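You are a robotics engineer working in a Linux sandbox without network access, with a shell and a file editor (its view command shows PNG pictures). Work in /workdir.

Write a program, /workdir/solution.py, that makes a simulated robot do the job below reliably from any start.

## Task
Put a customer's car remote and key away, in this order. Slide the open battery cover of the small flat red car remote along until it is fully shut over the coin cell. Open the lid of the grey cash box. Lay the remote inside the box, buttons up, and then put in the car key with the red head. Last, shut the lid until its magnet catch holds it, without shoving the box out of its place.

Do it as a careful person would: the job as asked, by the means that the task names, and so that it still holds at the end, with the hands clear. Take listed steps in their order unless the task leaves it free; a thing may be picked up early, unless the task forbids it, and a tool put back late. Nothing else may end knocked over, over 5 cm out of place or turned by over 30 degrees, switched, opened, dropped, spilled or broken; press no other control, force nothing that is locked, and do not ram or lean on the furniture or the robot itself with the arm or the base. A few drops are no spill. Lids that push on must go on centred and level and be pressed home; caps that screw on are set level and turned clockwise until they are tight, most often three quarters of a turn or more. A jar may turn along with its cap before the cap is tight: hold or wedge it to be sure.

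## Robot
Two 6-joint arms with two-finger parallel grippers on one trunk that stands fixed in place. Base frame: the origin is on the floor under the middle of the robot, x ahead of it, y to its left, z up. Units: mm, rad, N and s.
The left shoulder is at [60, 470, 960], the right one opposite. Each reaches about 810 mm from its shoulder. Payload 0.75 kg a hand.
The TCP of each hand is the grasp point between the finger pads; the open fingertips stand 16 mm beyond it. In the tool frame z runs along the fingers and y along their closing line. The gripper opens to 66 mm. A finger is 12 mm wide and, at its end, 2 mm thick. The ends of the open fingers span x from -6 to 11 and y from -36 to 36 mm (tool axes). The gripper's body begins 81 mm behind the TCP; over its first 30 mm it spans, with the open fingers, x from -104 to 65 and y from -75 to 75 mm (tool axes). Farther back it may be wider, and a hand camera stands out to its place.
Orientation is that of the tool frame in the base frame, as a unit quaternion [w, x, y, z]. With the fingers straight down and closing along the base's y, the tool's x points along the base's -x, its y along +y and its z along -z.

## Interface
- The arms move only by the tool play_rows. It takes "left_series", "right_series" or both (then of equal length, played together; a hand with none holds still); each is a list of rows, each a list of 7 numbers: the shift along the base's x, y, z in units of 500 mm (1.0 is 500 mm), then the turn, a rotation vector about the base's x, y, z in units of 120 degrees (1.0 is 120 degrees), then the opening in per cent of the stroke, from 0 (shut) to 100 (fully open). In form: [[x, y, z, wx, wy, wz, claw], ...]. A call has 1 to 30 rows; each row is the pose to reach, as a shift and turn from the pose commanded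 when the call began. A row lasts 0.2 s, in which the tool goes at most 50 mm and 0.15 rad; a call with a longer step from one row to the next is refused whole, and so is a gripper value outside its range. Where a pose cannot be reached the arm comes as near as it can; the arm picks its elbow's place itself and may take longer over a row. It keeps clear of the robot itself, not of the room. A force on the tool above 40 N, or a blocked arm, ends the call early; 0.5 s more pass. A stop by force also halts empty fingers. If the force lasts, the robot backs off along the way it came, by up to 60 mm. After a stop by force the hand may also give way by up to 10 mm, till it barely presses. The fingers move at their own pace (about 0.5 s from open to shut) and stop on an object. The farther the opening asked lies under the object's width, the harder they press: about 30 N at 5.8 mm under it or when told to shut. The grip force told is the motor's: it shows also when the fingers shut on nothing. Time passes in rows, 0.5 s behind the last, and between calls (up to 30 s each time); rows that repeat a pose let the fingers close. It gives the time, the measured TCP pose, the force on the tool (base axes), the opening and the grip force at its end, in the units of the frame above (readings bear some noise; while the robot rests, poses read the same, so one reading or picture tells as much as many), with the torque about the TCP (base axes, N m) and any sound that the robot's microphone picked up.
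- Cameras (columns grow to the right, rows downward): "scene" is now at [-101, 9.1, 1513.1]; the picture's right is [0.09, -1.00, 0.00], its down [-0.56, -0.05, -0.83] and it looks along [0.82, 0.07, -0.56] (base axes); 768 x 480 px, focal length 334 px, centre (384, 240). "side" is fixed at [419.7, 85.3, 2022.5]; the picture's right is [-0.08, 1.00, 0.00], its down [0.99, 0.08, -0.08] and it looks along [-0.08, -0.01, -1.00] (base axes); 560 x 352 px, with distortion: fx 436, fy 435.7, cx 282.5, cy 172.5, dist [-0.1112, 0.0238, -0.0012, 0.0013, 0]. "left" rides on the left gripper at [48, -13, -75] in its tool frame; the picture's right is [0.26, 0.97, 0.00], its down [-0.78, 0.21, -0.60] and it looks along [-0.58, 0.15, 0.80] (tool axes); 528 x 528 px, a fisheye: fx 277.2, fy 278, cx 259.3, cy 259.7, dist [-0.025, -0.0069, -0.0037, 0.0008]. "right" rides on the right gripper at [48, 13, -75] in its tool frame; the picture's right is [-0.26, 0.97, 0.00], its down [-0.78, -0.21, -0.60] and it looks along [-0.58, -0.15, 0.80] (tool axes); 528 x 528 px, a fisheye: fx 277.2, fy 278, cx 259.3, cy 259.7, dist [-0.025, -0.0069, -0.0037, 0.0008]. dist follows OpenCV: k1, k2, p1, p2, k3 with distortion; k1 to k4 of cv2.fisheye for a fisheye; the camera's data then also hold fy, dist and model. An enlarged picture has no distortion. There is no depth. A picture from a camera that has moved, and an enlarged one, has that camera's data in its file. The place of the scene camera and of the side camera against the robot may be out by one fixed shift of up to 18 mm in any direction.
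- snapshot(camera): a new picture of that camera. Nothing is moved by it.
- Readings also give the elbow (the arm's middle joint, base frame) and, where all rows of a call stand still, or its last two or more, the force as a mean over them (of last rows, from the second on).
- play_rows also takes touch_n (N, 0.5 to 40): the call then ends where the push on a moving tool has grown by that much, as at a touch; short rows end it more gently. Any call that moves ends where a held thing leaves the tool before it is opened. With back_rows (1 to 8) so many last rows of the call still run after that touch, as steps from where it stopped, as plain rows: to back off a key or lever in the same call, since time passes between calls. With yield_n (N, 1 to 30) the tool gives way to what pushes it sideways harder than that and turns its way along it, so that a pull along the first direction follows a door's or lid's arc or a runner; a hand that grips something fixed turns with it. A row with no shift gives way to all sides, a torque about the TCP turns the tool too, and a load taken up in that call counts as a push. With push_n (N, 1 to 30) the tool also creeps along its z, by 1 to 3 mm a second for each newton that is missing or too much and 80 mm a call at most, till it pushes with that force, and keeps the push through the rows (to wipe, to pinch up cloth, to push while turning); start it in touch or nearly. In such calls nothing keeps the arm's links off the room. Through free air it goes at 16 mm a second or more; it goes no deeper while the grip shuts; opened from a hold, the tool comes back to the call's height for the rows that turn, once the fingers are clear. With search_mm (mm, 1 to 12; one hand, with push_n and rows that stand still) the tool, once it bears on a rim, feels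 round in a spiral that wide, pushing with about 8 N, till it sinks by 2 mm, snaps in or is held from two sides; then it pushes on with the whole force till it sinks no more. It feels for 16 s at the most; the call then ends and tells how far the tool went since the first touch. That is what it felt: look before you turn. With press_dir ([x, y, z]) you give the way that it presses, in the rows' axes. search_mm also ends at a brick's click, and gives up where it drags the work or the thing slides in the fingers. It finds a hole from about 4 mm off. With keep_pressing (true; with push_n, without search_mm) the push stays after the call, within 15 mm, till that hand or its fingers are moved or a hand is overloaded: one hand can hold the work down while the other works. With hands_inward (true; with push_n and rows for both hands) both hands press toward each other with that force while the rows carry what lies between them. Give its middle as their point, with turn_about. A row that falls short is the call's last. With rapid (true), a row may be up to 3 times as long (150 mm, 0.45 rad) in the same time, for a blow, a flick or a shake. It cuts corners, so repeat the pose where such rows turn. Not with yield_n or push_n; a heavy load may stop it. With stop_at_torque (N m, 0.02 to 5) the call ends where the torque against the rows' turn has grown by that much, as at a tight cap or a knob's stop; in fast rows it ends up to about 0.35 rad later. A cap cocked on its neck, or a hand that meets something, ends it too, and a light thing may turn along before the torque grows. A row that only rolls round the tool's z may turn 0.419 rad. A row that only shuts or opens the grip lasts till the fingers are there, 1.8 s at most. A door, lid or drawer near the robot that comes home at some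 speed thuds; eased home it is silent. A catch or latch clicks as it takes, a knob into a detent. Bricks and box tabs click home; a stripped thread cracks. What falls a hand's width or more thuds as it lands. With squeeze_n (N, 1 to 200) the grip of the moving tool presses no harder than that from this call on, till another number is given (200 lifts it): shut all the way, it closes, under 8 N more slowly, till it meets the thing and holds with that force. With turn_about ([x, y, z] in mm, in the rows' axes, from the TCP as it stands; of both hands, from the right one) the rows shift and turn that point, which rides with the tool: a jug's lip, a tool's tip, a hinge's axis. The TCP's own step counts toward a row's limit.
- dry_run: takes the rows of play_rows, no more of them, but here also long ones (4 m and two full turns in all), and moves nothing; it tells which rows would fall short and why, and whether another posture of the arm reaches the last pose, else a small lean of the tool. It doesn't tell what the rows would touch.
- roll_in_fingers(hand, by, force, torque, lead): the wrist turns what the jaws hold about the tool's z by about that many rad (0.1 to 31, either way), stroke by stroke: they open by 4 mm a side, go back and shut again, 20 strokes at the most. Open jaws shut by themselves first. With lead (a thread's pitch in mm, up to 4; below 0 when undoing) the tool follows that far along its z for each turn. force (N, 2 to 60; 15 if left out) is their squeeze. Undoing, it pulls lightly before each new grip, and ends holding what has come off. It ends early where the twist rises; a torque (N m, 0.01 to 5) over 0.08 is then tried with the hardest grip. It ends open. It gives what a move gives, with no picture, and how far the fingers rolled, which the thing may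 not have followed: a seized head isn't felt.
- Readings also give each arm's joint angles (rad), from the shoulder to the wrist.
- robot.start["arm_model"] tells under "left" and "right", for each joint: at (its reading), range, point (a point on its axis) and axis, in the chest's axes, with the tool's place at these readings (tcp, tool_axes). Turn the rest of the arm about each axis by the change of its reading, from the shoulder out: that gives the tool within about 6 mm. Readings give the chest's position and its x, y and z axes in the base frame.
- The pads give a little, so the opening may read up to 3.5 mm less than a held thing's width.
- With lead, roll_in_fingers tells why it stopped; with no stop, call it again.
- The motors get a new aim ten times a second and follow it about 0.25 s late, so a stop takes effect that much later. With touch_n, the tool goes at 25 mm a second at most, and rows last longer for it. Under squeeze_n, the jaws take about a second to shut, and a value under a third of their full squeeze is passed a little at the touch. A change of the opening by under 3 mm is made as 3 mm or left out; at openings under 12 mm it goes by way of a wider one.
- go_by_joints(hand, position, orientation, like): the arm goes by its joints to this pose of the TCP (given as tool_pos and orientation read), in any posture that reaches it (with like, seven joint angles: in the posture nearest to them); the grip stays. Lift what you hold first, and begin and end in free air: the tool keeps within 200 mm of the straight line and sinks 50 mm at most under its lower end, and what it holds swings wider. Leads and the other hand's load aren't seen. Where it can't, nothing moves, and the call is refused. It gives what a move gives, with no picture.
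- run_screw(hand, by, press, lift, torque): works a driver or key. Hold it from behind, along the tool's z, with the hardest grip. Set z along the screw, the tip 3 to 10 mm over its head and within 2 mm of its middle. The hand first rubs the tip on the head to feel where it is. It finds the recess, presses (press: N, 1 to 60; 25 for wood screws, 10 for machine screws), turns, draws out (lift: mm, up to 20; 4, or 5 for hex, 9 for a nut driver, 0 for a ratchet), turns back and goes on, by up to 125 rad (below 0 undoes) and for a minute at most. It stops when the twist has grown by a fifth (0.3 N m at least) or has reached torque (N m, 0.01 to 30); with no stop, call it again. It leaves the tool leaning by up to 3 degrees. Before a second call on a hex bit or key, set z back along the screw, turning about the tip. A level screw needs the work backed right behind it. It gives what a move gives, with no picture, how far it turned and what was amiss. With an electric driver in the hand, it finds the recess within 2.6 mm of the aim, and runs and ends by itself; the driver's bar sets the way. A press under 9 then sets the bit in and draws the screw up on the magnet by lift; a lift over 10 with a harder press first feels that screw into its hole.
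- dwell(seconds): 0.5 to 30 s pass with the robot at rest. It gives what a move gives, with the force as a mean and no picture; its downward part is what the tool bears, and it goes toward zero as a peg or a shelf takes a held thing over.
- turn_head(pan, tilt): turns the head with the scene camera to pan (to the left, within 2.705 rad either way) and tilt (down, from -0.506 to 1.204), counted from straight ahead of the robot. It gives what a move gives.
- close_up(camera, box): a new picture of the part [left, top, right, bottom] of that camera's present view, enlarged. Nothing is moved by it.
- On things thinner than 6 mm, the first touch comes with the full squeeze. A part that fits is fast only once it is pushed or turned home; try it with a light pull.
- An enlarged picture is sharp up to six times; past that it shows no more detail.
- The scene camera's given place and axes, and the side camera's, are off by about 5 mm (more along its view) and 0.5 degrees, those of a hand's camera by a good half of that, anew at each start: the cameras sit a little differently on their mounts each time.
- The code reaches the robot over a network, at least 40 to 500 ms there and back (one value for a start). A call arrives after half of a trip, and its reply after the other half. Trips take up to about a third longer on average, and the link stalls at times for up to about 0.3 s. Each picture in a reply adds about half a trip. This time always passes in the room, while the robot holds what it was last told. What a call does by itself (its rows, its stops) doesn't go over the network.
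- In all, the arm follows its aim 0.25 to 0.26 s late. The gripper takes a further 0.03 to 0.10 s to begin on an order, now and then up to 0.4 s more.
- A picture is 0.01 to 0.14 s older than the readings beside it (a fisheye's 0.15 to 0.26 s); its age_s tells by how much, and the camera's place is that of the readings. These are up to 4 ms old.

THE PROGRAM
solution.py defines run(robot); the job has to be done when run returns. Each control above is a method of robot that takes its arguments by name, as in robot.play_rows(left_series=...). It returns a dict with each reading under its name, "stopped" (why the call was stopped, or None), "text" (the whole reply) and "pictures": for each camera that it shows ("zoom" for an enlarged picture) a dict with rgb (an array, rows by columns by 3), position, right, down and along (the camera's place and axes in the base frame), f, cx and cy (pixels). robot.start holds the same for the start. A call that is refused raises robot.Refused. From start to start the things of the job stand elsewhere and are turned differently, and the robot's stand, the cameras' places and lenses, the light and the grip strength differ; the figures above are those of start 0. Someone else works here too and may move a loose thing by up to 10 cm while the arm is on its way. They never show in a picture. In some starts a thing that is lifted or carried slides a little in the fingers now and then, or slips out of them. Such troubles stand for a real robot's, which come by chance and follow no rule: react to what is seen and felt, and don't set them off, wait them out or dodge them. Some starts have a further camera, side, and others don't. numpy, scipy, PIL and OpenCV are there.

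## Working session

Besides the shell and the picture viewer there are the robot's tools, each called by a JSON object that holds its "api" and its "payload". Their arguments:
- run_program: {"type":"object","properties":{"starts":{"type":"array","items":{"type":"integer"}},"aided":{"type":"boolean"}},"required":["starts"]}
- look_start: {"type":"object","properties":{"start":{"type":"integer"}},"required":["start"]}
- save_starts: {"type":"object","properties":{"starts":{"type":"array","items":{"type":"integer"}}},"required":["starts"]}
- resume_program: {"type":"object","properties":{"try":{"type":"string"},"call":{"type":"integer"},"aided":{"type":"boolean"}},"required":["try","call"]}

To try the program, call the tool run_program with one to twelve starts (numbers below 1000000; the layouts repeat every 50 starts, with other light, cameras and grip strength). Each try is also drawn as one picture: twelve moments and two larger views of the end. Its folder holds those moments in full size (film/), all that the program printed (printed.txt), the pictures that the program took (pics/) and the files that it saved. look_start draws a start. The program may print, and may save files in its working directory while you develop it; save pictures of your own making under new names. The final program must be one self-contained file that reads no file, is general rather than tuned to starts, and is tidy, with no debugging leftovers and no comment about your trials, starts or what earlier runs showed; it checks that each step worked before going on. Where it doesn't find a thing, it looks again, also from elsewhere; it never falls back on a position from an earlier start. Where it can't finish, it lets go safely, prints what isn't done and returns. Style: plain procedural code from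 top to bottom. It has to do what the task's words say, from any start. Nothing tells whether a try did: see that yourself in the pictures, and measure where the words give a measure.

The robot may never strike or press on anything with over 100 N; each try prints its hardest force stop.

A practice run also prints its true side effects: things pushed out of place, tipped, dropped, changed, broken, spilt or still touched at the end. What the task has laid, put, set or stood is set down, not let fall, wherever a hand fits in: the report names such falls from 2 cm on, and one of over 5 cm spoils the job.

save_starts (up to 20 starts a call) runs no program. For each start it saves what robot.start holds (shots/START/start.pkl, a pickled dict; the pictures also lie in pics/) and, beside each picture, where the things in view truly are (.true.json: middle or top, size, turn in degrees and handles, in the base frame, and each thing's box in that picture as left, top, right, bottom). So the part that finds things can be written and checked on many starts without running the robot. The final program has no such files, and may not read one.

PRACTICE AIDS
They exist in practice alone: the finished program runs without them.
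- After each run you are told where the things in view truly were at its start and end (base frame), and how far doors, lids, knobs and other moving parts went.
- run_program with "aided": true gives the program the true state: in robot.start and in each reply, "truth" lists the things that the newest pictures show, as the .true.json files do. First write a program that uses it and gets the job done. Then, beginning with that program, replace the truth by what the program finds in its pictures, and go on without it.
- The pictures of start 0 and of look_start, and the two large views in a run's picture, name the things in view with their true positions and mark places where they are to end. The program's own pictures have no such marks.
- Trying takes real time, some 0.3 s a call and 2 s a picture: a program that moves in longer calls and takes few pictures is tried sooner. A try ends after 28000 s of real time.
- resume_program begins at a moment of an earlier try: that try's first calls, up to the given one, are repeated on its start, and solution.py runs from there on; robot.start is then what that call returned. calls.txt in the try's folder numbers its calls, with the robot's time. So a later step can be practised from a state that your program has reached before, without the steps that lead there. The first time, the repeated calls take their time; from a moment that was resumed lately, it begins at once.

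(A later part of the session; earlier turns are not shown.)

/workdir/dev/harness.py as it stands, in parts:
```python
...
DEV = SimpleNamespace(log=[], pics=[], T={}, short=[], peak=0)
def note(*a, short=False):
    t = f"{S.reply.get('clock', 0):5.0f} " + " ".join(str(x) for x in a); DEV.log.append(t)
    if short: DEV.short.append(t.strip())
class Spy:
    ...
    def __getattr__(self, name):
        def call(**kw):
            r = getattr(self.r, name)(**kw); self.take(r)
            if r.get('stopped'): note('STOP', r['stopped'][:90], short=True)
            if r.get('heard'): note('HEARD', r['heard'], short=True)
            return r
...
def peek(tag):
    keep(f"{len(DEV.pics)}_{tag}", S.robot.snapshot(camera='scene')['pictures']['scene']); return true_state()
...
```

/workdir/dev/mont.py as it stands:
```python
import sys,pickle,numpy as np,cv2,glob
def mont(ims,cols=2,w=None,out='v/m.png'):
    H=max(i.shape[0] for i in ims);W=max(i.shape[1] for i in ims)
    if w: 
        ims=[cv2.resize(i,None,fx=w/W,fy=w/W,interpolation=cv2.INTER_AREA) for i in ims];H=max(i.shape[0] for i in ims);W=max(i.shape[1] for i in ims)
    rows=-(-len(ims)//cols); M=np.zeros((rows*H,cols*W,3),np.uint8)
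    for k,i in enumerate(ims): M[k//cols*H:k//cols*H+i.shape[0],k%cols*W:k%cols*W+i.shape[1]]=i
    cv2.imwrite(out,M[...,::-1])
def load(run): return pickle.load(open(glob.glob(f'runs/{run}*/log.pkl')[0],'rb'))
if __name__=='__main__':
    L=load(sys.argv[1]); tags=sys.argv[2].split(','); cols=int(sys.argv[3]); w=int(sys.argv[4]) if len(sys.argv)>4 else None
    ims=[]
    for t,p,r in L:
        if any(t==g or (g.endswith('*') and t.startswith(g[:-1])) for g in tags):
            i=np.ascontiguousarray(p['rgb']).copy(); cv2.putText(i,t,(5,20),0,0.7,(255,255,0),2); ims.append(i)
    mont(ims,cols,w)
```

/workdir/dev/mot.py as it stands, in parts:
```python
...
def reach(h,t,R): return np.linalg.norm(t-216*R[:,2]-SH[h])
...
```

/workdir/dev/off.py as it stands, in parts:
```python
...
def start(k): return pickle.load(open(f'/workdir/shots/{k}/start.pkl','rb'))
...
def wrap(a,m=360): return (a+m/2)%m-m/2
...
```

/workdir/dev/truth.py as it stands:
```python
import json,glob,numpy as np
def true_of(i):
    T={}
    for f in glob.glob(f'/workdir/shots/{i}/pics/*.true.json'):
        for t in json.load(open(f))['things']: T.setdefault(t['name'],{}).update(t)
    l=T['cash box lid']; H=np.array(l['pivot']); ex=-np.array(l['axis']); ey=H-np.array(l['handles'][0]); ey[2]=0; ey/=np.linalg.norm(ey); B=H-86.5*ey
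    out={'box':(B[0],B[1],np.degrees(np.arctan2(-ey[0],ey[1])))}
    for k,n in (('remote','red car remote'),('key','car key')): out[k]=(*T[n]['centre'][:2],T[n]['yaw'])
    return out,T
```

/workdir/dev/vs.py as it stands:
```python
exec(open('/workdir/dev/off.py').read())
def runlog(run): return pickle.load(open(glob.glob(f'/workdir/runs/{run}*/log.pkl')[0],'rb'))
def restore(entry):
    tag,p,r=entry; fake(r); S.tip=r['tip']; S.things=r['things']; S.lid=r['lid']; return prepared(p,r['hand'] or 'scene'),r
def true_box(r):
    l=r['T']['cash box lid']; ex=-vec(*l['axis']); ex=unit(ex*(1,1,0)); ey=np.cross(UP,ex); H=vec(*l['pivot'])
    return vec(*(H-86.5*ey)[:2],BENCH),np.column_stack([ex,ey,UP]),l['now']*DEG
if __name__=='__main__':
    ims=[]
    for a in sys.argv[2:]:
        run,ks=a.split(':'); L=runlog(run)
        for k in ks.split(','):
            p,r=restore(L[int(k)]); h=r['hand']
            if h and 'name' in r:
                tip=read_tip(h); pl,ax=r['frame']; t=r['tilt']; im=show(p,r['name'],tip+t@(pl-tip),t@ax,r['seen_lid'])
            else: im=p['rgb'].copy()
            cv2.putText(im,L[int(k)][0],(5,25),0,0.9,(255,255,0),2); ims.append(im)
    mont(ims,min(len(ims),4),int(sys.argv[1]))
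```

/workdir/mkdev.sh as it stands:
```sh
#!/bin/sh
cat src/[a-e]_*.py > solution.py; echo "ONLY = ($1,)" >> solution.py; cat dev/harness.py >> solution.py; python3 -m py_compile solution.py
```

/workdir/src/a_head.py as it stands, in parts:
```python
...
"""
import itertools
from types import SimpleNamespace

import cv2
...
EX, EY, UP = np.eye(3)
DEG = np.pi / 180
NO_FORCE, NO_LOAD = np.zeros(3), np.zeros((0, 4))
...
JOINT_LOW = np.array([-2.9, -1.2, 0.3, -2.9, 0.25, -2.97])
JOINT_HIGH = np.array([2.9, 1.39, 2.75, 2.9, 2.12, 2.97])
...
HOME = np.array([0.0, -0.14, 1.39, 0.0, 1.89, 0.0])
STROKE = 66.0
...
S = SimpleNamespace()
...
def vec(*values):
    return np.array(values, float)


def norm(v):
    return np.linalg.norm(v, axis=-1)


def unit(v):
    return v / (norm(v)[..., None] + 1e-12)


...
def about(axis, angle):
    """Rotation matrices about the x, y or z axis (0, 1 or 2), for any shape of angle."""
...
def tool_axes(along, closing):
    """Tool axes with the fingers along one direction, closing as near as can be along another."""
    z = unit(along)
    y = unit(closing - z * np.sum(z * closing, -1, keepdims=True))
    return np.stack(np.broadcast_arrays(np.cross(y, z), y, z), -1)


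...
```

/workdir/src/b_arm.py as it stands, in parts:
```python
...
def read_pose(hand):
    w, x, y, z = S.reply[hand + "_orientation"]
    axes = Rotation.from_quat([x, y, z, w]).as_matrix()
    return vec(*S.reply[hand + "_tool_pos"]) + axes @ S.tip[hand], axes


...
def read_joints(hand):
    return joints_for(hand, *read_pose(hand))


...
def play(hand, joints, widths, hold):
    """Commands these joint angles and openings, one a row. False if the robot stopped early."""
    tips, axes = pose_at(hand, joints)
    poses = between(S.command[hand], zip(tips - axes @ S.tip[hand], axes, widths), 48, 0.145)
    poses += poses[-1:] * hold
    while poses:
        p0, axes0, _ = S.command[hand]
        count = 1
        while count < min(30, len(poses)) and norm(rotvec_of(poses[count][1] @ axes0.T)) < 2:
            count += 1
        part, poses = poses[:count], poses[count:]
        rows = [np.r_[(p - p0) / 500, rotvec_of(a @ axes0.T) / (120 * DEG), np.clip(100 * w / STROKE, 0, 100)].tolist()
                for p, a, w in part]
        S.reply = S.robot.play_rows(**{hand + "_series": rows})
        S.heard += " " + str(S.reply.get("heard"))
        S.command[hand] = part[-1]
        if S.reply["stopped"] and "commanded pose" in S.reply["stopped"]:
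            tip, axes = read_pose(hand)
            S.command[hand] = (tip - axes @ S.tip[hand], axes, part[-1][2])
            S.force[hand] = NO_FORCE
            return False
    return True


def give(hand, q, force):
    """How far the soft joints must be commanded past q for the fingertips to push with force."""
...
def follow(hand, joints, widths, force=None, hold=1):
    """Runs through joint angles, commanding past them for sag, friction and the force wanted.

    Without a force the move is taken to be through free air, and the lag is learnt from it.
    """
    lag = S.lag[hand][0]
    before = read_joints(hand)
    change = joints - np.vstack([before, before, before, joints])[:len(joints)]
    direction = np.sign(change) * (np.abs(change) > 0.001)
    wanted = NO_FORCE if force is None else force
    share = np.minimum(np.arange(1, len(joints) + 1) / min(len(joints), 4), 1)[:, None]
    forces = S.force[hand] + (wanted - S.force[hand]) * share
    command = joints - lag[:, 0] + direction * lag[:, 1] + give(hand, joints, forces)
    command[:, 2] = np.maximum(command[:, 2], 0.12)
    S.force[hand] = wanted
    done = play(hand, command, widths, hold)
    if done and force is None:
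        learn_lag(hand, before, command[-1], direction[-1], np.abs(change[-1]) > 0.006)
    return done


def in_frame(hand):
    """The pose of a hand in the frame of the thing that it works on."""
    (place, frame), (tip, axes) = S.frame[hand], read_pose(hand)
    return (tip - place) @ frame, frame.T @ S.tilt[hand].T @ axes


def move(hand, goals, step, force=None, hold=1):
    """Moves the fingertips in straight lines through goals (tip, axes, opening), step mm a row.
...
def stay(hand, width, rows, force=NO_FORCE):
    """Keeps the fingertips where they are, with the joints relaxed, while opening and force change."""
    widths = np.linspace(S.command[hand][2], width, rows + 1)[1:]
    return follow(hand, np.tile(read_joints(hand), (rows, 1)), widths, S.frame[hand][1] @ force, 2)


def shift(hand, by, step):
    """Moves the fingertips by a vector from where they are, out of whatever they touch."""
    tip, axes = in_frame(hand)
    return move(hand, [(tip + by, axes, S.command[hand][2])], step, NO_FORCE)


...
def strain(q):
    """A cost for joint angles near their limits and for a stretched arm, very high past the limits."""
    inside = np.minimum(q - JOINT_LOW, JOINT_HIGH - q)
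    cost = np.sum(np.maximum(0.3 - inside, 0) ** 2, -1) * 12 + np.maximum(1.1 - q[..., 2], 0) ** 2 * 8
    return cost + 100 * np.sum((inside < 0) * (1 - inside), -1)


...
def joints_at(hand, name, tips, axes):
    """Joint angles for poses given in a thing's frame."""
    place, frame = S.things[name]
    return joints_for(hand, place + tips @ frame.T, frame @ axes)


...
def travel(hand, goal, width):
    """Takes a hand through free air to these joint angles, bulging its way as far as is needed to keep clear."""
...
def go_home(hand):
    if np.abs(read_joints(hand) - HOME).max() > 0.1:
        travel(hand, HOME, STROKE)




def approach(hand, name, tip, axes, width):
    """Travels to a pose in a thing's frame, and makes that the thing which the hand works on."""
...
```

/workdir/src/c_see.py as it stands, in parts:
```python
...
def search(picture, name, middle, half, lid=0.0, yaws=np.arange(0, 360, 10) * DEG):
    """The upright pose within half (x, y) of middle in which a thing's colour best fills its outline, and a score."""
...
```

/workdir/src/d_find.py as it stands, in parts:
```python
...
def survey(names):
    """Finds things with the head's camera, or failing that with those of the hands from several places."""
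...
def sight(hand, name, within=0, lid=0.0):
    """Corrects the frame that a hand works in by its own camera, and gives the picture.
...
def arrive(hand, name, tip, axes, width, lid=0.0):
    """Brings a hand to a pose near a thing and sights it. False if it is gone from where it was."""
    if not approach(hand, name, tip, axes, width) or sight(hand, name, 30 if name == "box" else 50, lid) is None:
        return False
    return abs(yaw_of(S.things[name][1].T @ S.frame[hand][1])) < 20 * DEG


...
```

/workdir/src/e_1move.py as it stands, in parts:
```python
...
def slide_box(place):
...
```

View /workdir/runs/028_start9/film.png

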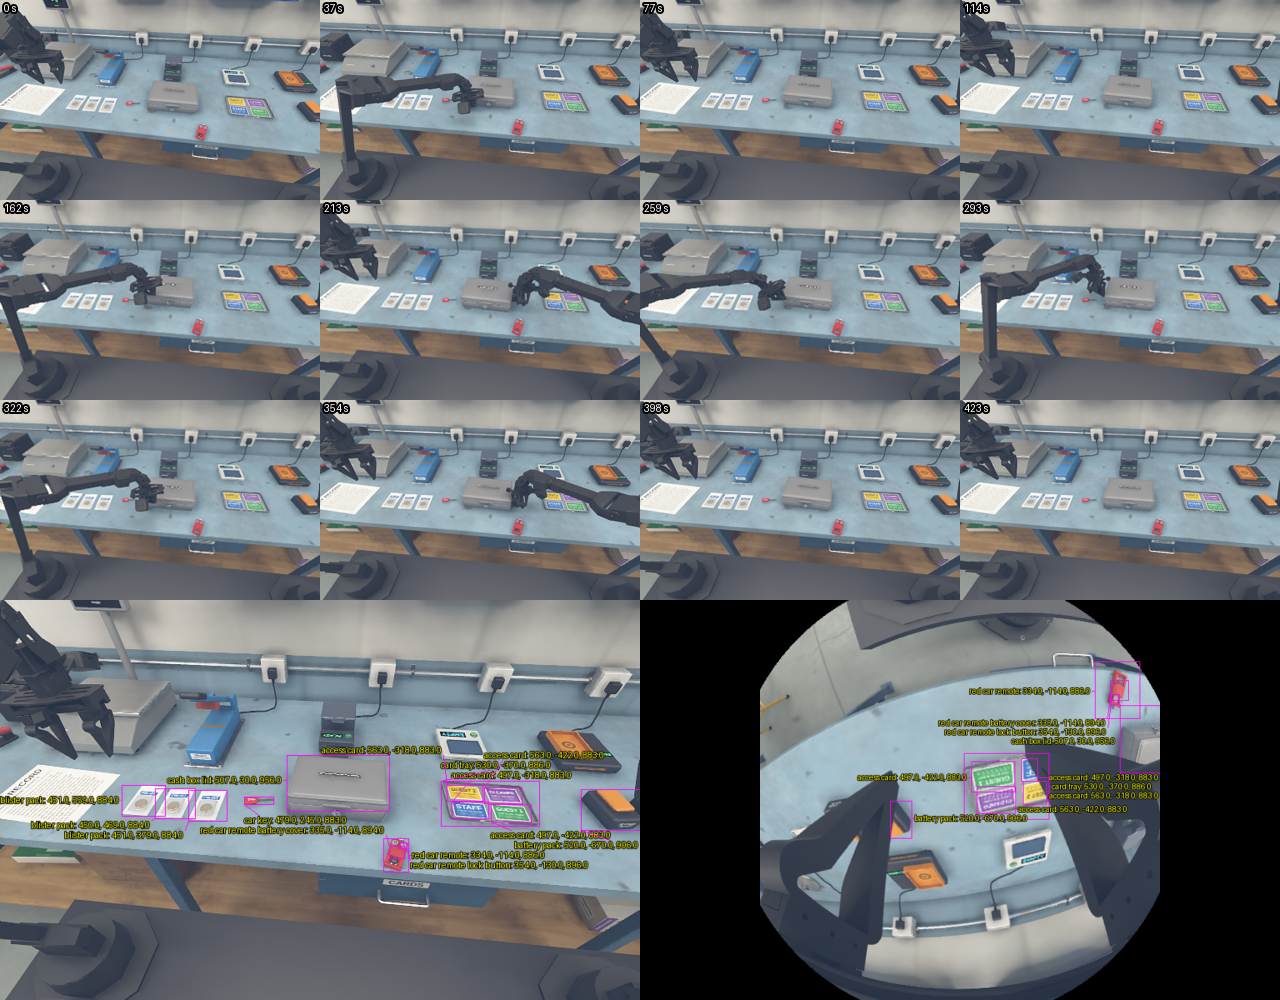

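```bash
cd /workdir; for r in 020 021; do echo "== $r"; tail -n +3 runs/${r}_*/printed.txt | tr -s ' ' | tail -n 22 | cut -c1-170; done; cat runs/027_start4/printed.txt | cut -c1-900; cat runs/028_start9/printed.txt | cut -c1-1500; ls runs/028_start9/pics | head -5; cat runs/025_start6/printed.txt | tail -3; cat dev/e17.py
```

```text
== 020
a box [523.9 76.5 878. ] [-1.8 3.9 0.6] 0.77 tip in box [-193.2 -37. 118.8]
b box [527. 79.3 880.1] [-2.7 4.5 -1. ] 0.51 tip in box [-156.8 -33.3 65.5]
 
45 [-128.3 -25.8 48.7] [0. 0. 0.] -0.0
45 [-120.2 -29. 47.9] [0. 0. 0.] -0.0
45 [-120.1 -28.7 48.6] [9. 0. 0.] -0.0
58 [-123.8 -25.8 60.8] [0. 0. 0.] -0.0
58 [-119. -28.2 60.4] [0. 0. 0.] -0.0
58 [-118.7 -30.2 60.2] [5. 0. 0.] -0.0
61 [-123.5 -27.8 63.8] [0. 0. 0.] -0.0
61 [-117.9 -30.5 63.7] [0. 0. 0.] -0.0
61 [-117.8 -31.2 65.4] [7. 1. 0.] -0.0
64 [-123.7 -28.9 67.4] [0. 0. 0.] -0.0
64 [-117.5 -32.3 66.1] [0. 0. 0.] -0.0
64 [-116.6 -32.3 68.3] [5. 1. 0.] -0.0
68 [-123.3 -28.9 70. ] [0. 0. 0.] -0.0
68 [-115.8 -32.6 69.8] [0. 0. 0.] -0.0
68 [-116.5 -32.1 70.7] [4. 0. 0.] -0.0
== 021
a box [522.1 75.2 875.7] [-0.7 3.3 2.3] 0.79 tip in box [-177.8 -55.7 129. ]
b box [520.1 77.7 877. ] [-0.4 2.7 2.3] 0.79 tip in box [-145.1 -47.3 55.9]
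 
in-126 [-127.4 -49.7 64.4] [0. 0. 0.] [ 3. 17. -2.] -0.0
in-122 [-121.4 -51. 66.4] [0. 0. 0.] [-2. 2. -6.] -0.0
in-119 [-121.4 -49.8 66.6] [3. 0. 0.] [-6. -8. -2.] -0.0
z62 [-121.2 -50. 61.8] [4. 0. 0.] [-4. 2. 5.] -0.0
z58 [-122.8 -51.2 58.2] [5. 0. 0.] [-1. 2. 7.] -0.0
z54 [-123.1 -50.6 53.6] [5. 0. 0.] [-2. 2. 7.] -0.0
z50 [-123. -50.5 52. ] [6. 0. 0.] [-5. -2. 8.] -0.0
z46 [-122.4 -50. 51.8] [6. 0. 0.] [-2. -1. 10.] -0.0
z42 [-123. -50.1 51.2] [7. 1. 0.] [-2. 5. 14.] -0.0
z38 [-123.3 -49.6 51.1] [8. 1. 0.] [-3. 3. 17.] -0.0
z34 [-123.8 -48.7 50.8] [9. 1. 0.] [-7. -1. 18.] -0.0
Not done: opening the box (five attempts failed).
29 hold_box l True lid -0.0 piv [446.0, 95.0, 935.0]; 38 sight#4 box NONE q0.73 d [0. 0. 0.] tilt [0. 0. 0.] tip [ -23.9 -119.2  128.5]; 38 break_catch r False lid -0.0 piv [446.0, 95.0, 935.0]; 38 == opening the box False; 92 hold_box l True lid -0.0 piv [450.0, 95.0, 935.0]; 102 sight#10 box NONE q0.68 d [0. 0. 0.] tilt [0. 0. 0.] tip [ -25.7 -119.9  119.7]; 102 break_catch r False lid -0.0 piv [450.0, 95.0, 935.0]; 102 == opening the box False; 155 hold_box l True lid -0.0 piv [457.0, 95.0, 935.0]; 176 break_catch r True lid -0.0 piv [462.0, 105.0, 935.0]; 188 sight#20 box NONE q0.38 d [36.5 21.9 -1.8] tilt [ 0.9 -3.2  0. ] tip [-145.5  -12.9  106. ]; 188 ajar -0.0; 188 == opening the box False; 264 hold_box l True lid -0.0 piv [477.0, 100.0, 935.0]; 275 sight#29 box NONE q0.39 d [  1.8 -41.4  -0.7] tilt [-1.  -1.1  0. ] tip [ -29.  -104.9   76. ]; 283 break_catch r True lid -0.0 piv 
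37 l -60 20 {'f': 5, 'd': 3} z54 [-16   0 -42] creep 7; 67 r 125 10 {'f': 5, 'd': 3} z48 [ -2  -9 -36] creep 6; 98 l -90 40 {'f': 5, 'd': 3} z70 [ -7  -8 -15] creep 0; 132 l -125 0 {'f': 5, 'd': 3} z68 [  3  -9 -14] creep 4; 164 l -60 20 {'f': 8, 'd': 3, 'w': 0} z82 [-8  3  0] creep 5; 195 drag box l c1 True; 200 back [-13.7   8. ]; 215 r 125 10 {'f': 8, 'd': 3, 'w': 0} z49 [-5 -1  0] creep 8; 241 drag box l c1 True; 245 back [-5.7  4.5]; 263 l -90 40 {'f': 8, 'd': 3, 'w': 0} z40 [-24  -4 -30] creep 4; 293 l -125 0 {'f': 8, 'd': 3, 'w': 0} z48 [10 -8 -1] creep 9; 324 l -60 20 {'f': 8, 'd': 3, 'slant': 9} z55 [-22  -1 -25] creep 1; 354 r 125 10 {'f': 8, 'd': 3, 'slant': 9} z48 [-10 -12 -31] creep 13; 383 l -90 40 {'f': 8, 'd': 3, 'slant': 9} z44 [-29 -12 -36] creep 2; 413 l -125 0 {'f': 8, 'd': 3, 'slant': 9} z49 [ 9 -8 -1] creep 9
000_left.json
000_left.png
000_right.json
000_right.png
000_scene.json
[0.468, -0.026, 0.0, 1.868, 1.817, 0.829, -1.381] [-0.47  0.17  1.67 -1.82  0.83  1.38]
[0.469, -0.019, 0.0, 1.871, 1.824, 0.827, 0.183] [-0.47  0.18  1.68 -1.82  0.83 -0.19]
[0.89, 0.099, 0.0, 1.51, 2.161, -1.246, -1.92] [-0.89  0.3   1.31  0.98  1.25 -1.22]
def run(robot):
    B,Q=begin(robot); h='left'; S['r']=robot.turn_head(pan=0.35,tilt=0.6); p=snap('scene'); eye=p['position']
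    C=A(400,200,1180); v=unit(C-eye); z=unit(np.cross(v,ez))
    for tag,R in (('y',frame(z,v)),('x',frame(z,np.cross(v,z))),('z',frame(v,A(0,1,0)))):
        if abs(ik(h,C,R)[5])>2: R=R@Rz(np.pi)
        jump(h,C+100*R[:,2],R); snap('scene'); zoom('scene',C,190,tag); print(S['r'][h+'_joint angles'],ik(h,*pose(S['r'],h)))
    S['r']=robot.turn_head(pan=0,tilt=1.2); snap('scene','down'); S['r']=robot.turn_head(pan=1.3,tilt=0.9); snap('scene','arm')
    dump()
```

```bash
cd /workdir; cat > solution.py <<'E'
def run(robot):
    print([k for k in robot.start if k not in ('pictures',)])
    print(robot.start['text'][:1200])
E
```

```text
(no output)
```

{"api": "resume_program", "payload": {"try": "028_start9", "call": 49, "aided": true}}

```text
start 9: the program ran to its end; ended at 89 s after 0 calls; force stops 0; side effects: none; picture: runs/029_start9/film.png
truly, at the start (base frame, mm): red car remote battery cover middle [335.0, -114.0, 894.0], slid to 24.0 (shut 0.0, open 24.0); cash box lid middle [518.0, 30.0, 956.0], turned to -0.0 degrees (shut 0.0, open 105.0); red car remote middle [334.0, -114.0, 886.0], turned 73.0 degrees; car key middle [479.0, 245.0, 883.0], turned -80.0 degrees; blister pack middle [450.0, 469.0, 884.0], turned -87.0 degrees; blister pack middle [451.0, 559.0, 884.0], turned -91.0 degrees; blister pack middle [451.0, 379.0, 884.0], turned -88.0 degrees; access card middle [497.0, -422.0, 883.0], turned -91.0 degrees; access card middle [497.0, -318.0, 883.0], turned -91.0 degrees; card tray middle [530.0, -370.0, 886.0], turned -90.0 degrees; access card middle [563.0, -422.0, 883.0], turned -89.0 degrees; battery pack middle [520.0, -670.0, 906.0], turned -82.0 degrees; access card middle [563.0, -318.0, 883.0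], turned -90.0 degrees; red car remote lock button middle [354.0, -130.0, 896.0], slid to -0.0 (shut 0.0, open 2.0); red car remote unlock button middle [360.0, -112.0, 896.0], slid to -0.0 (shut 0.0, open 2.0)
truly, at the end (base frame, mm): red car remote battery cover middle [335.0, -114.0, 894.0], slid to 24.0 (shut 0.0, open 24.0); cash box lid middle [527.0, 36.0, 956.0], turned to -0.0 degrees (shut 0.0, open 105.0); red car remote middle [334.0, -114.0, 886.0], turned 73.0 degrees; car key middle [479.0, 245.0, 883.0], turned -80.0 degrees; cash box middle [530.0, 36.0, 907.0], turned -93.0 degrees; blister pack middle [451.0, 379.0, 884.0], turned -88.0 degrees; red car remote unlock button middle [360.0, -112.0, 896.0], slid to -0.0 (shut 0.0, open 2.0); coin cell middle [313.0, -107.0, 890.0], turned 73.0 degrees; red car remote lock button middle [354.0, -130.0, 896.0], slid to -0.0 (shut 0.0, open 2.0); label printer print button middle [735.0, 14.0, 933.0], slid to -0.0 (shut 0.0, open 2.0); blister pack middle [450.0, 469.0, 884.0], turned -87.0 degrees; access card middle [497.0, -422.0, 883.0], turned -91.0 degrees; label printer middle [750.0, 50.0, 922.0], turned -90.0 degrees; electronics bench cards drawer middle [426.0, -150.0, 758.0], slid to 0.0 (shut 0.0, open 330.0); access card middle [497.0, -318.0, 883.0], turned -91.0 degrees; card tray middle [530.0, -370.0, 886.0], turned -90.0 degrees
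truly, parts that move: red car remote battery cover slides from 0 (shut) to 24 (open) mm: 24 at the start, 24 to 24 on the way, 24 at the end; cash box lid turns from 0 (shut) to 105 (open) degrees: -0 at the start, -0 to -0 on the way, -0 at the end; red car remote lock button slides from 0 (shut) to 2 (open) mm: -0 at the start, -0 to -0 on the way, -0 at the end; red car remote unlock button slides from 0 (shut) to 2 (open) mm: -0 at the start, -0 to -0 on the way, -0 at the end; label printer print button slides from 0 (shut) to 2 (open) mm: -0 at the start, -0 to -0 on the way, -0 at the end; electronics bench cards drawer slides from 0 (shut) to 330 (open) mm: 0 at the start, 0 to 0 on the way, 0 at the end; heat sealer arm turns from 0 (shut) to 28 (open) degrees: -0 at the start, -0 to -0 on the way, -0 at the end
['stopped', 'text', 'clock', 'left_tool_pos', 'left_orientation', 'left_contact_force', 'left_wrist_torque', 'left_width', 'left_grip_force', 'left_joint angles', 'left_elbow', 'left hand out of reach, approached as far as the arm can', 'right_tool_pos', 'right_orientation', 'right_contact_force', 'right_wrist_torque', 'right_width', 'right_grip_force', 'right_joint angles', 'right_elbow', "left joints allow a turn about the tool's z of", 'chest position', 'chest axes', 'head pan, tilt', 'truth', 'arm_model']
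clock: 88.8
left_tool_pos: [424.3, 138.8, 982.6]
left_orientation: [0.325, 0.935, -0.028, 0.141]
left_contact_force: [4.7, -1.3, 6.4]
left_wrist_torque: [0.08, 0.37, -0.19]
left_width: 5.9
left_grip_force: 0.1
left_joint angles: [0.583, 0.141, 0.0, 1.827, 0.668, 0.656, -3.049]
left_elbow: [144.9, 413.8, 1249.0]
left hand out of reach, approached as far as the arm can: row 5 (row 5: joint 6 at its end (1 is at the shoulder); short by 11.0 mm and 0.017 rad)
right_tool_pos: [297.7, -470.6, 1160.1]
right_orientation: [0.013, 0.001, 1.0, 0.003]
right_contact_force: [6.7, -0.4, 2.8]
right_wrist_torque: [0.04, -0.22, -0.06]
right_width: 65.5
right_grip_force: 0.1
right_joint angles: [-0.007, -0.363, 0.0, 1.6, 0.005, 1.878, -0.005]
right_elbow: [9.0, -470.2, 1261.9]
left joints allow a turn about the tool's z of: [0.0, -6.109]
chest position: [0.0, 0.1, 960.0]
chest axes: [[1.0, 0.0, 0.0], [0.0, 1.0, 0.0], [0.0, 0.0, 1.0]]
head pan, tilt: [0.101, 0.799]
```

```bash
cd /workdir; python3 - <<'E'
import pickle
s=pickle.load(open('shots/9/start.pkl','rb'))
m=s['arm_model']['left']
print(m.keys() if hasattr(m,'keys') else type(m))
for k,v in m.items():
    if k=='joints':
        for j in v: print(j)
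    else: print(k,str(v)[:900])
E
cat dev/off.py; cat dev/t11.py
```

```text
dict_keys(['at', 'range', 'point', 'axis', 'slides', 'tcp', 'tool_axes'])
at [-0.00192, -0.33545, 0.0, 1.58563, 0.00175, 1.89927, -0.00349]
range [[-3.05433, 3.05433], [-1.81514, 1.22173], [0.0, 0.0], [0.03491, 3.10669], [-3.05433, 3.05433], [-1.8326, 2.19911], [-3.05433, 3.05433]]
point [[60.0, 470.0, -48.0], [60.0, 470.0, 0.0], [60.0, 470.0, 0.0], [17.5, 469.9, 302.9], [207.3, 470.3, 365.9], [302.2, 470.5, 397.4], [301.4, 470.3, 292.7]]
axis [[0.0, 0.0, -1.0], [-0.0019, 1.0, 0.0], [0.0, 0.0, 0.0], [-0.0019, 1.0, 0.0], [-0.9491, -0.0018, -0.315], [-0.0014, 1.0, -0.0016], [0.008, 0.0016, 1.0]]
slides [False, False, False, False, False, False, False]
tcp [300.7, 470.1, 197.7]
tool_axes [[-1.0, 0.0012, 0.0072], [0.0012, 1.0, -0.0016], [-0.0072, -0.0016, -1.0]]
import sys,glob,pickle,time; sys.path.insert(0,'/workdir/dev')
import numpy as np
for f in sorted(glob.glob('/workdir/src/[a-e]_*.py')): exec(compile(open(f).read(),f,'exec'))
from mont import mont,load
from truth import true_of
np.set_printoptions(suppress=True,precision=1,linewidth=200)
def start(k): return pickle.load(open(f'/workdir/shots/{k}/start.pkl','rb'))
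def fake(s):
    S.robot=SimpleNamespace(start=s); S.reply=s; S.tip={h:np.zeros(3) for h in HANDS}; S.things={}; S.head_shift=np.zeros(3); S.load={h:NO_LOAD for h in HANDS}; S.lid=0.; S.tilt={h:np.eye(3) for h in HANDS}
def wrap(a,m=360): return (a+m/2)%m-m/2
def show(pic,name,place,axes,lid=0,sc=1):
    im=cv2.resize(pic['rgb'],None,fx=sc,fy=sc,interpolation=cv2.INTER_CUBIC); m=cv2.resize(pic['clear'],None,fx=sc,fy=sc)<.5; im[m]=im[m]//2+np.uint8([0,0,60])
    for e in edges_of(name,(pic['position']-place)@axes,lid):
        for a in project(pic,e[0]@axes.T+place): cv2.circle(im,tuple(int(v) for v in np.clip(a*sc,-9,9999)),1,(0,255,0),-1)
    return im
exec(open('/workdir/dev/off.py').read())
def layout(i):
    s=start(i); fake(s)
    t,T=true_of(i); S.tip={h:vec(3,0,17) for h in HANDS}; S.attempt=0; S.chance=np.random.default_rng(0); S.lid=0.; S.things={}
    S.box_place=None; S.view=prepared(s['pictures']['scene'],'scene')
    for n in t:
        c=vec(*t[n][:2],BENCH); A=about(2,t[n][2]*DEG); S.things[n]=(c-(n=='key')*20.5*A[:,0],A)
    return t
def lidtxt():
    c,h,hold,tab,way=plan_opening(); z=tab.axes[:,2]; hz=hold.axes[:,2]
    return c,f" | hold {h[0]} {hold.point[0]:4.0f} {hold.point[1]:3.0f} l{np.degrees(np.arcsin(hz@np.cross(UP,hold.out))):3.0f} {hold.cost:3.0f} tab {tab.x:3.0f} y{np.degrees(np.arctan2(-z[0],z[1])):3.0f} p{-np.degrees(np.arcsin(z[2])):2.0f} {tab.cost:3.0f} sw {way[0]:2.0f} {c-hold.cost-tab.cost:3.0f}"
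def settle(n,onward):
    o=''
    for _ in range(4):
        d=plan_detour(n,onward)
        if not d: break
        a,p=d; o+=f" {a.__name__}{p.hand[0].upper()}({p.place[0]:.0f},{p.place[1]:.0f}{',lid' if p.place[2]>900 else ''})"; S.things[n]=(p.place,p.turn)
    return o
def one(i):
    t=layout(i); t0=time.time(); S.box_place=S.things['box'][0]
    f=lambda *poses: way_costs("remote", pinches(), *poses, 0.0).min((0, 2))
    o=f"{i:2d}"+settle('remote',f)+f" cov {f(*present_pose('remote'))[0]:.0f} |"
    for _ in range(2):
        for n in ('remote','key'): x=settle(n,stowing_cost(n)); o+=(' '+n[0]+x)*bool(x)
        pl=best_place_to_open(); d=pl-S.things['box'][0]
        if norm(d)<1: break
        o+=f" box{d[:2].round()}"; S.things['box']=(pl,S.things['box'][1])
    c,x=lidtxt()
    if c>6: o+=x
    S.lid=LID_STOP
    for n in ('remote','key'):
        o+=' |'+settle(n,stowing_cost(n)); places,turns,cost=poses_in_box(n)
        d=cheapest(grips(n), cost + way_costs(n, grips(n), *present_pose(n), LID_STOP), places, turns); o+=f" {d.hand[0]} {d.cost:.0f}"
        S.things[n]=(d.place,d.turn)
    return o+f" {time.time()-t0:.0f}s"
if __name__=='__main__':
    from multiprocessing import Pool
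    for o in Pool(2).map(one,[int(a) for a in sys.argv[1:]] or range(50)): print(o)
```

```bash
cd /workdir; python3 - <<'E'
import re
p='src/b_arm.py'; s=open(p).read()
old=s[s.index("        if S.reply[\"stopped\"] and \"commanded pose\""):s.index("    return True\n\n\ndef give")]
new='''        short = re.search(r"out of reach.*?row (\\d+).*?short by ([\\d.]+) mm", S.reply["text"])
        if S.reply["stopped"] and "commanded pose" in S.reply["stopped"]:
            tip, axes = read_pose(hand)
            S.command[hand] = (tip - axes @ S.tip[hand], axes, part[-1][2])
            S.force[hand] = NO_FORCE
            return False
        if short:
            last, (p, axes, width) = ([begun] + part)[int(short[1]) - 1:int(short[1]) + 1]
            S.command[hand] = (p - float(short[2]) * unit(p - last[0]), axes, width)
            return False
'''
s=s.replace(old,new).replace("        p0, axes0, _ = S.command[hand]\n        count","        p0, axes0, _ = begun = S.command[hand]\n        count")
s=s.replace("""    before = read_joints(hand)
    change =""","""    before = read_joints(hand)
    joints = np.unwrap(np.vstack([before, joints]), axis=0)[1:]
    change =""")
s=s.replace("    command[:, 2] = np.maximum(command[:, 2], 0.12)\n","    command = np.clip(command, JOINT_LOW - (0, 0, 0.18, 0.1, 0.2, 0.06), JOINT_HIGH + (0, 0.02, 0.05, 0.1, 0.06, 0.06))\n")
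s=s.replace("        travel(hand, HOME, STROKE)\n\n\n\n\n","        travel(hand, HOME, STROKE)\n\n\n")
open(p,'w').write(s)
p='src/a_head.py'; s=open(p).read(); s=s.replace("import itertools\n","import itertools\nimport re\n"); open(p,'w').write(s)
p='dev/harness.py'; s=open(p).read()
s=s.replace("            if r.get('heard')","            for k in r:\n                if 'out of reach' in k or 'clear of' in k: note('SHORT', k[:5], r[k][:90], short=True)\n            if r.get('heard')")
open(p,'w').write(s)
E
cat > dev/x2.py <<'E'

def trial(hand, x, y, yaw, pitch, f=3, load=20):
    survey(("box",)); p0 = vec(*DEV.T['cash box lid']['centre'])
    out = vec(np.sign(x), 0, 0) if abs(x) > 120 else vec(0, -1, 0)
    along = -np.cos(pitch * DEG) * about(2, yaw * DEG) @ out - np.sin(pitch * DEG) * UP
    best = None; w = 24
    for flip in (1, -1):
        axes = tool_axes(along, flip * UP)
        point = vec(x, y, 0) - flip * w / 2 * axes[:, 1] + np.clip(40 * axes[:, 0] @ out, -5, 5) * axes[:, 0]
        c = strain(joints_at(hand, 'box', point + 100 * UP, axes)) + 0.1 * (axes[:, 0] @ out < 0)
        if best is None or c < best[0]: best = c, point, axes
    c, point, axes = best
    def pose(o, z, w=w): return point + o * out + z * UP, axes, w
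    if c > 20 or not arrive(hand, "box", *pose(25, 125, 66)): note('skip', c, short=True); go_home(hand); return
    move(hand, [pose(14, 68)], 12); sight(hand, "box")
    move(hand, [pose(-3, 67)], 3, -1 * out)
    move(hand, [pose(-5, 48)], 2, -2 * out); a = in_frame(hand)[0]
    move(hand, [(a, axes, w)] * 5, 3, -f * out - load * UP); b = in_frame(hand)[0]
    peek('held'); p1 = vec(*DEV.T['cash box lid']['centre'])
    note(hand[0], x, yaw, pitch, f"z{(a - point)[2]:.0f}", (b - a).round().astype(int), 'creep', round(norm(p1 - p0)), short=True)
    stay(hand, w, 3); shift(hand, 25 * out + 15 * UP, 8); shift(hand, 50 * UP, 20)
    survey(("box",))
    if norm(S.things["box"][0] - S.box_place) > 16: slide_box(S.box_place)
def x1():
    for t in TRIALS: trial(*t)
    return True
TRIALS = [('left', -65, -84, -30, 40), ('right', 65, -84, 30, 40), ('left', -125, -50, 40, 40), ('right', 125, -50, -40, 40),
          ('left', -65, -84, -50, 30), ('right', 65, -84, 45, 50), ('left', -65, -84, -10, 30), ('right', 65, -84, 15, 50)]
STEPS = [('x', x1)]
E
sh mkdev.sh 0; cat dev/x2.py >> solution.py
```

```text
(no output)
```

{"api": "run_program", "payload": {"starts": [9], "aided": true}}

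```text
start 9: the program ran to its end; ended at 224 s after 140 calls; force stops 0; side effects: none; picture: runs/030_start9/film.png
truly, at the start (base frame, mm): red car remote battery cover middle [335.0, -114.0, 894.0], slid to 24.0 (shut 0.0, open 24.0); cash box lid middle [518.0, 30.0, 956.0], turned to -0.0 degrees (shut 0.0, open 105.0); red car remote middle [334.0, -114.0, 886.0], turned 73.0 degrees; car key middle [479.0, 245.0, 883.0], turned -80.0 degrees; blister pack middle [450.0, 469.0, 884.0], turned -87.0 degrees; blister pack middle [451.0, 559.0, 884.0], turned -91.0 degrees; blister pack middle [451.0, 379.0, 884.0], turned -88.0 degrees; access card middle [497.0, -422.0, 883.0], turned -91.0 degrees; access card middle [497.0, -318.0, 883.0], turned -91.0 degrees; card tray middle [530.0, -370.0, 886.0], turned -90.0 degrees; access card middle [563.0, -422.0, 883.0], turned -89.0 degrees; battery pack middle [520.0, -670.0, 906.0], turned -82.0 degrees; access card middle [563.0, -318.0, 883.0], turned -90.0 degrees; red car remote lock button middle [354.0, -130.0, 896.0], slid to -0.0 (shut 0.0, open 2.0); red car remote unlock button middle [360.0, -112.0, 896.0], slid to -0.0 (shut 0.0, open 2.0)
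truly, at the end (base frame, mm): red car remote battery cover middle [335.0, -114.0, 894.0], slid to 24.0 (shut 0.0, open 24.0); cash box lid middle [514.0, 31.0, 956.0], turned to -0.0 degrees (shut 0.0, open 105.0); red car remote middle [334.0, -114.0, 886.0], turned 73.0 degrees; car key middle [479.0, 245.0, 883.0], turned -80.0 degrees; blister pack middle [450.0, 469.0, 884.0], turned -87.0 degrees; blister pack middle [451.0, 379.0, 884.0], turned -88.0 degrees; blister pack middle [451.0, 559.0, 884.0], turned -91.0 degrees; access card middle [497.0, -422.0, 883.0], turned -91.0 degrees; access card middle [497.0, -318.0, 883.0], turned -91.0 degrees; card tray middle [530.0, -370.0, 886.0], turned -90.0 degrees; access card middle [563.0, -422.0, 883.0], turned -89.0 degrees; battery pack middle [520.0, -670.0, 906.0], turned -82.0 degrees; access card middle [563.0, -318.0, 883.0], turned -90.0 degrees; red car remote lock button middle [354.0, -130.0, 896.0], slid to -0.0 (shut 0.0, open 2.0)
truly, parts that move: red car remote battery cover slides from 0 (shut) to 24 (open) mm: 24 at the start, 24 to 24 on the way, 24 at the end; cash box lid turns from 0 (shut) to 105 (open) degrees: -0 at the start, -0 to -0 on the way, -0 at the end; red car remote lock button slides from 0 (shut) to 2 (open) mm: -0 at the start, -0 to -0 on the way, -0 at the end; red car remote unlock button slides from 0 (shut) to 2 (open) mm: -0 at the start, -0 to -0 on the way, -0 at the end; label printer print button slides from 0 (shut) to 2 (open) mm: -0 at the start, -0 to -0 on the way, -0 at the end; electronics bench cards drawer slides from 0 (shut) to 330 (open) mm: 0 at the start, 0 to 0 on the way, 0 at the end; heat sealer arm turns from 0 (shut) to 28 (open) degrees: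 -0 at the start, -0 to -0 on the way, -0 at the end; label printer lid turns from 0 (shut) to 100 (open) degrees: -0 at the start, -0 to -0 on the way, -0 at the end
33 l -65 -30 40 z50 [-11  -5 -33] creep 2; 58 r 65 30 40 z50 [ 10  -1 -32] creep 2; 86 l -125 40 40 z46 [ -1 -13 -28] creep 0; 116 r 125 -40 40 z52 [ -1 -15 -32] creep 6; 127 skip 109.54976626250235; 142 r 65 45 50 z50 [ 14  -3 -36] creep 6; 166 l -65 -10 30 z53 [ -3  -5 -27] creep 5; 192 r 65 15 50 z50 [ 10  -3 -35] creep 3; 219 drag box l c1 True
```

```bash
cd /workdir; grep -E "move|stay| [lr] -?[0-9]+ -?[0-9]+ [0-9]+ z" runs/030*/log.txt | cut -c1-120 | head -42; python3 dev/vs.py 330 030_start9:4,5,9,10,14,15,19,20
```

```text
   26  move l at [ -65.3 -106.8   58.4] w24.1 g0 F[3 0 5] e [-0.8  0.4 -0.4]
   28  move l at [-65.3 -89.1  58.8] w24.1 g0 F[-10 -11   0] e [-0.7  1.1  1. ]
   31  move l at [-65.4 -88.1  40.5] w24.1 g0 F[ 3 -3  7] e [-0.9  0.1  1.7]
   33  move l at [-76.  -93.2   7.8] w23.7 g0 F[-2 -2  8] e [-10.6  -5.1 -32.8]
   33 l -65 -30 40 z50 [-11  -5 -33] creep 2
   35  stay l at [-76.3 -93.4   7.8] w23.7 g0 F[-4 -1 -3]
   36  move l at [ -77.7 -118.8   23. ] w24.1 g0 F[11 10 -7] e [-1.4 -0.3  0.2]
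   38  move l at [ -77.6 -117.    75.6] w24.1 g0 F[ -2   0 -10] e [0.1 1.8 2.5]
   52  move r at [  68.9 -106.8   53.5] w24.1 g0 F[-2  0  6] e [ 4.4  0.4 -5.3]
   54  move r at [ 63.7 -90.   56.5] w24.1 g0 F[13 -9  1] e [-0.8  0.2 -1.3]
   56  move r at [ 65.4 -88.2  40.9] w24.1 g1 F[-1 -3  9] e [ 0.8 -0.   2.1]
   58  move r at [ 75.6 -89.5   8.8] w22.6 g0 F[-5  4 11] e [ 10.3  -1.3 -32. ]
   58 r 65 30 40 z50 [ 10  -1 -32] creep 2
   60  stay r at [ 75.1 -89.5   9. ] w23.7 g0 F[-5  3 -2]
   62  move r at [  78.  -115.8   18.4] w24.1 g0 F[-14   9  -6] e [ 2.8 -1.3 -5.6]
   63  move r at [  79.6 -115.2   65.9] w24.1 g0 F[ 3  1 -9] e [ 1.6  0.6 -2.5]
   79  move l at [-148.8  -53.5   57.2] w24.1 g0 F[-1  3  6] e [-0.6 -2.3 -1.6]
   81  move l at [-128.   -53.2   57.8] w24.1 g0 F[ -5 -13   0] e [ 3.1 -2.1 -0. ]
   84  move l at [-128.1  -53.3   36.5] w24.1 g0 F[-2  2  2] e [ 1.  -2.2 -2.3]
   86  move l at [-129.4  -66.3    8.7] w23.3 g0 F[-5 -9 10] e [ -1.2 -13.  -27.7]
   86 l -125 40 40 z46 [ -1 -13 -28] creep 0
   88  stay l at [-129.   -65.7   10. ] w24.1 g0 F[1 6 0]
   89  move l at [-153.5  -66.7   24.3] w24.1 g0 F[ 7 11 -6] e [ 0.5 -1.  -0.7]
   91  move l at [-152.5  -66.    75.8] w24.1 g0 F[ 0 -1 -9] e [1.  0.6 1.6]
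  108  move r at [148.8 -51.7  58.8] w24.1 g0 F[1 4 7] e [ 0.7 -0.6  0. ]
  111  move r at [131.7 -49.4  59.7] w23.7 g0 F[ 12 -11   2] e [0.6 1.7 1.9]
  114  move r at [128.1 -50.9  42.6] w24.1 g0 F[4 2 8] e [-1.   0.2  3.8]
  116  move r at [127.4 -65.8  10.4] w22.6 g0 F[-3  7 10] e [ -0.7 -14.9 -32.2]
  116 r 125 -40 40 z52 [ -1 -15 -32] creep 6
  117  stay r at [127.2 -66.   10.3] w23.7 g0 F[ 2 -1 -2]
  119  move r at [151.3 -68.   21.7] w24.1 g0 F[-11  12  -6] e [-0.8 -2.  -3.6]
  120  move r at [149.7 -68.1  70.5] w24.1 g0 F[  0  -1 -10] e [-1.6 -0.1 -1.2]
  135  move r at [  67.6 -106.7   61.6] w24.1 g0 F[11 -8  2] e [-0.4  1.3  1.3]
  137  move r at [ 66.2 -90.8  60.6] w23.7 g0 F[ 14 -14  -1] e [-1.7  0.2  1.3]
  140  move r at [ 67.5 -87.   42.5] w24.1 g0 F[-4  0  9] e [-0.5  2.1  2.2]
  142  move r at [ 81.2 -89.9   6.6] w21.8 g0 F[-12   9  12] e [ 13.7  -3.  -35.8]
  142 r 65 45 50 z50 [ 14  -3 -36] creep 6
  144  stay r at [ 80.7 -90.    6.9] w23.7 g0 F[ 4 -3 -3]
  145  move r at [  82.7 -115.5   16.3] w24.1 g0 F[-14  12  -4] e [ 2.  -0.5 -5.5]
  147  move r at [  81.1 -116.4   62.5] w24.1 g0 F[-1  0 -9] e [-1.6 -0.8 -3.8]
  159  move l at [ -59.8 -106.2   52.8] w23.7 g0 F[5 0 4] e [ 1.3 -1.4 -4.9]
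  162  move l at [-60.5 -87.   57.7] w23.7 g0 F[-11 -12   3] e [0.6 0.7 1.1]
```

View /workdir/v/m.png

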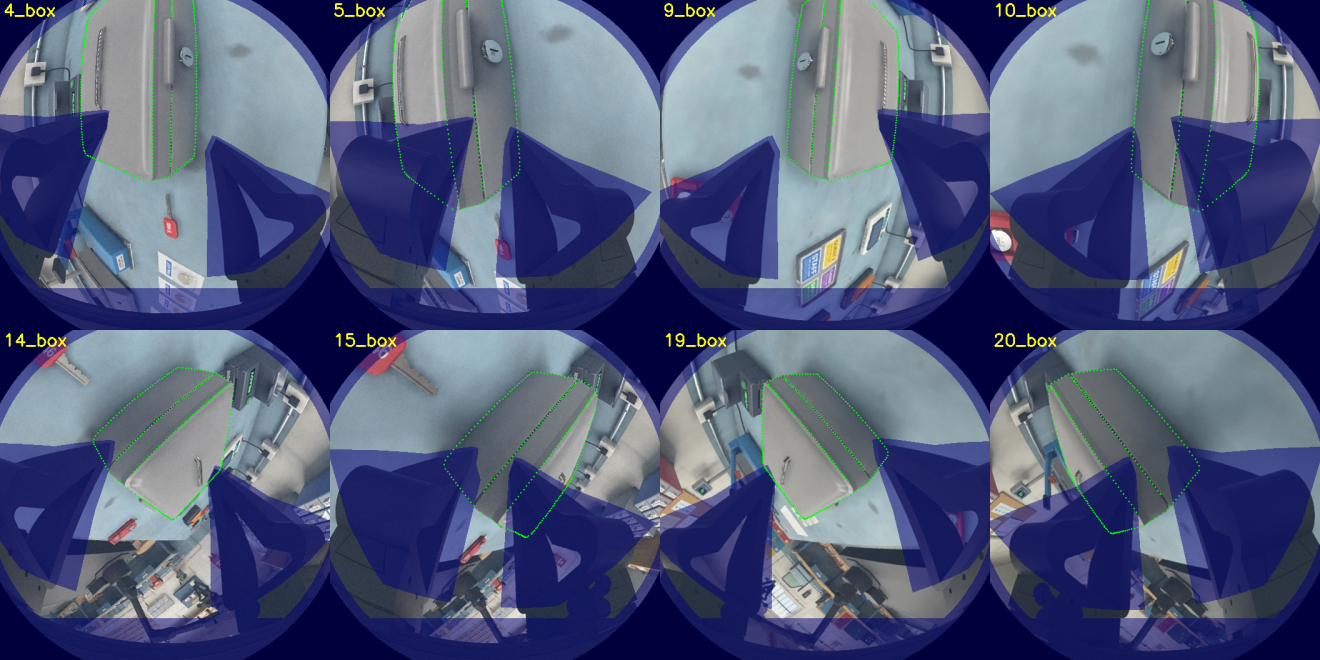

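```bash
cd /workdir; cat dev/truth.py; python3 - <<'E'
exec(open('/workdir/dev/off.py').read())
o=[]
for i in range(50):
    t,T=true_of(i); b=t['box']; o.append(f"{i}:({b[0]:.0f},{b[1]:.0f},{wrap(b[2]+90):.0f})")
print(' '.join(o))
t,T=true_of(9)
for k in T:
    if 'box' in k: print(T[k])
E
```

```text
import json,glob,numpy as np
def true_of(i):
    T={}
    for f in glob.glob(f'/workdir/shots/{i}/pics/*.true.json'):
        for t in json.load(open(f))['things']: T.setdefault(t['name'],{}).update(t)
    l=T['cash box lid']; H=np.array(l['pivot']); ex=-np.array(l['axis']); ey=H-np.array(l['handles'][0]); ey[2]=0; ey/=np.linalg.norm(ey); B=H-86.5*ey
    out={'box':(B[0],B[1],np.degrees(np.arctan2(-ey[0],ey[1])))}
    for k,n in (('remote','red car remote'),('key','car key')): out[k]=(*T[n]['centre'][:2],T[n]['yaw'])
    return out,T
0:(503,108,95) 1:(438,-17,80) 2:(421,-7,-53) 3:(444,85,29) 4:(413,16,70) 5:(422,30,-131) 6:(520,80,0) 7:(443,34,-11) 8:(523,52,86) 9:(520,30,0) 10:(434,-71,163) 11:(468,7,95) 12:(520,80,0) 13:(437,75,-114) 14:(460,93,84) 15:(496,30,-81) 16:(456,100,71) 17:(461,89,68) 18:(488,125,-169) 19:(453,33,-178) 20:(412,34,45) 21:(520,80,0) 22:(420,159,-41) 23:(470,91,173) 24:(520,-120,0) 25:(408,67,-81) 26:(428,27,-15) 27:(483,63,167) 28:(415,80,82) 29:(487,36,-175) 30:(505,28,-78) 31:(476,97,178) 32:(436,27,-43) 33:(471,70,-9) 34:(456,-13,93) 35:(520,-20,0) 36:(403,46,-72) 37:(483,-17,-5) 38:(445,-31,-77) 39:(443,27,-98) 40:(520,80,0) 41:(465,-18,-97) 42:(492,52,-27) 43:(430,-8,42) 44:(463,-37,79) 45:(520,80,0) 46:(455,-86,-79) 47:(515,21,-3) 48:(482,37,-18) 49:(494,168,178)
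{'name': 'cash box lid', 'centre': [518.0, 30.0, 956.0], 'handles': [[433.0, 30.0, 940.0]], 'moves': 'turns', 'axis': [0.0, 1.0, 0.0], 'pivot': [606.0, 30.0, 934.0], 'now': -0.0, 'shut_open': [0.0, 105.0], 'box': [-38, 123, 53, 225]}
```

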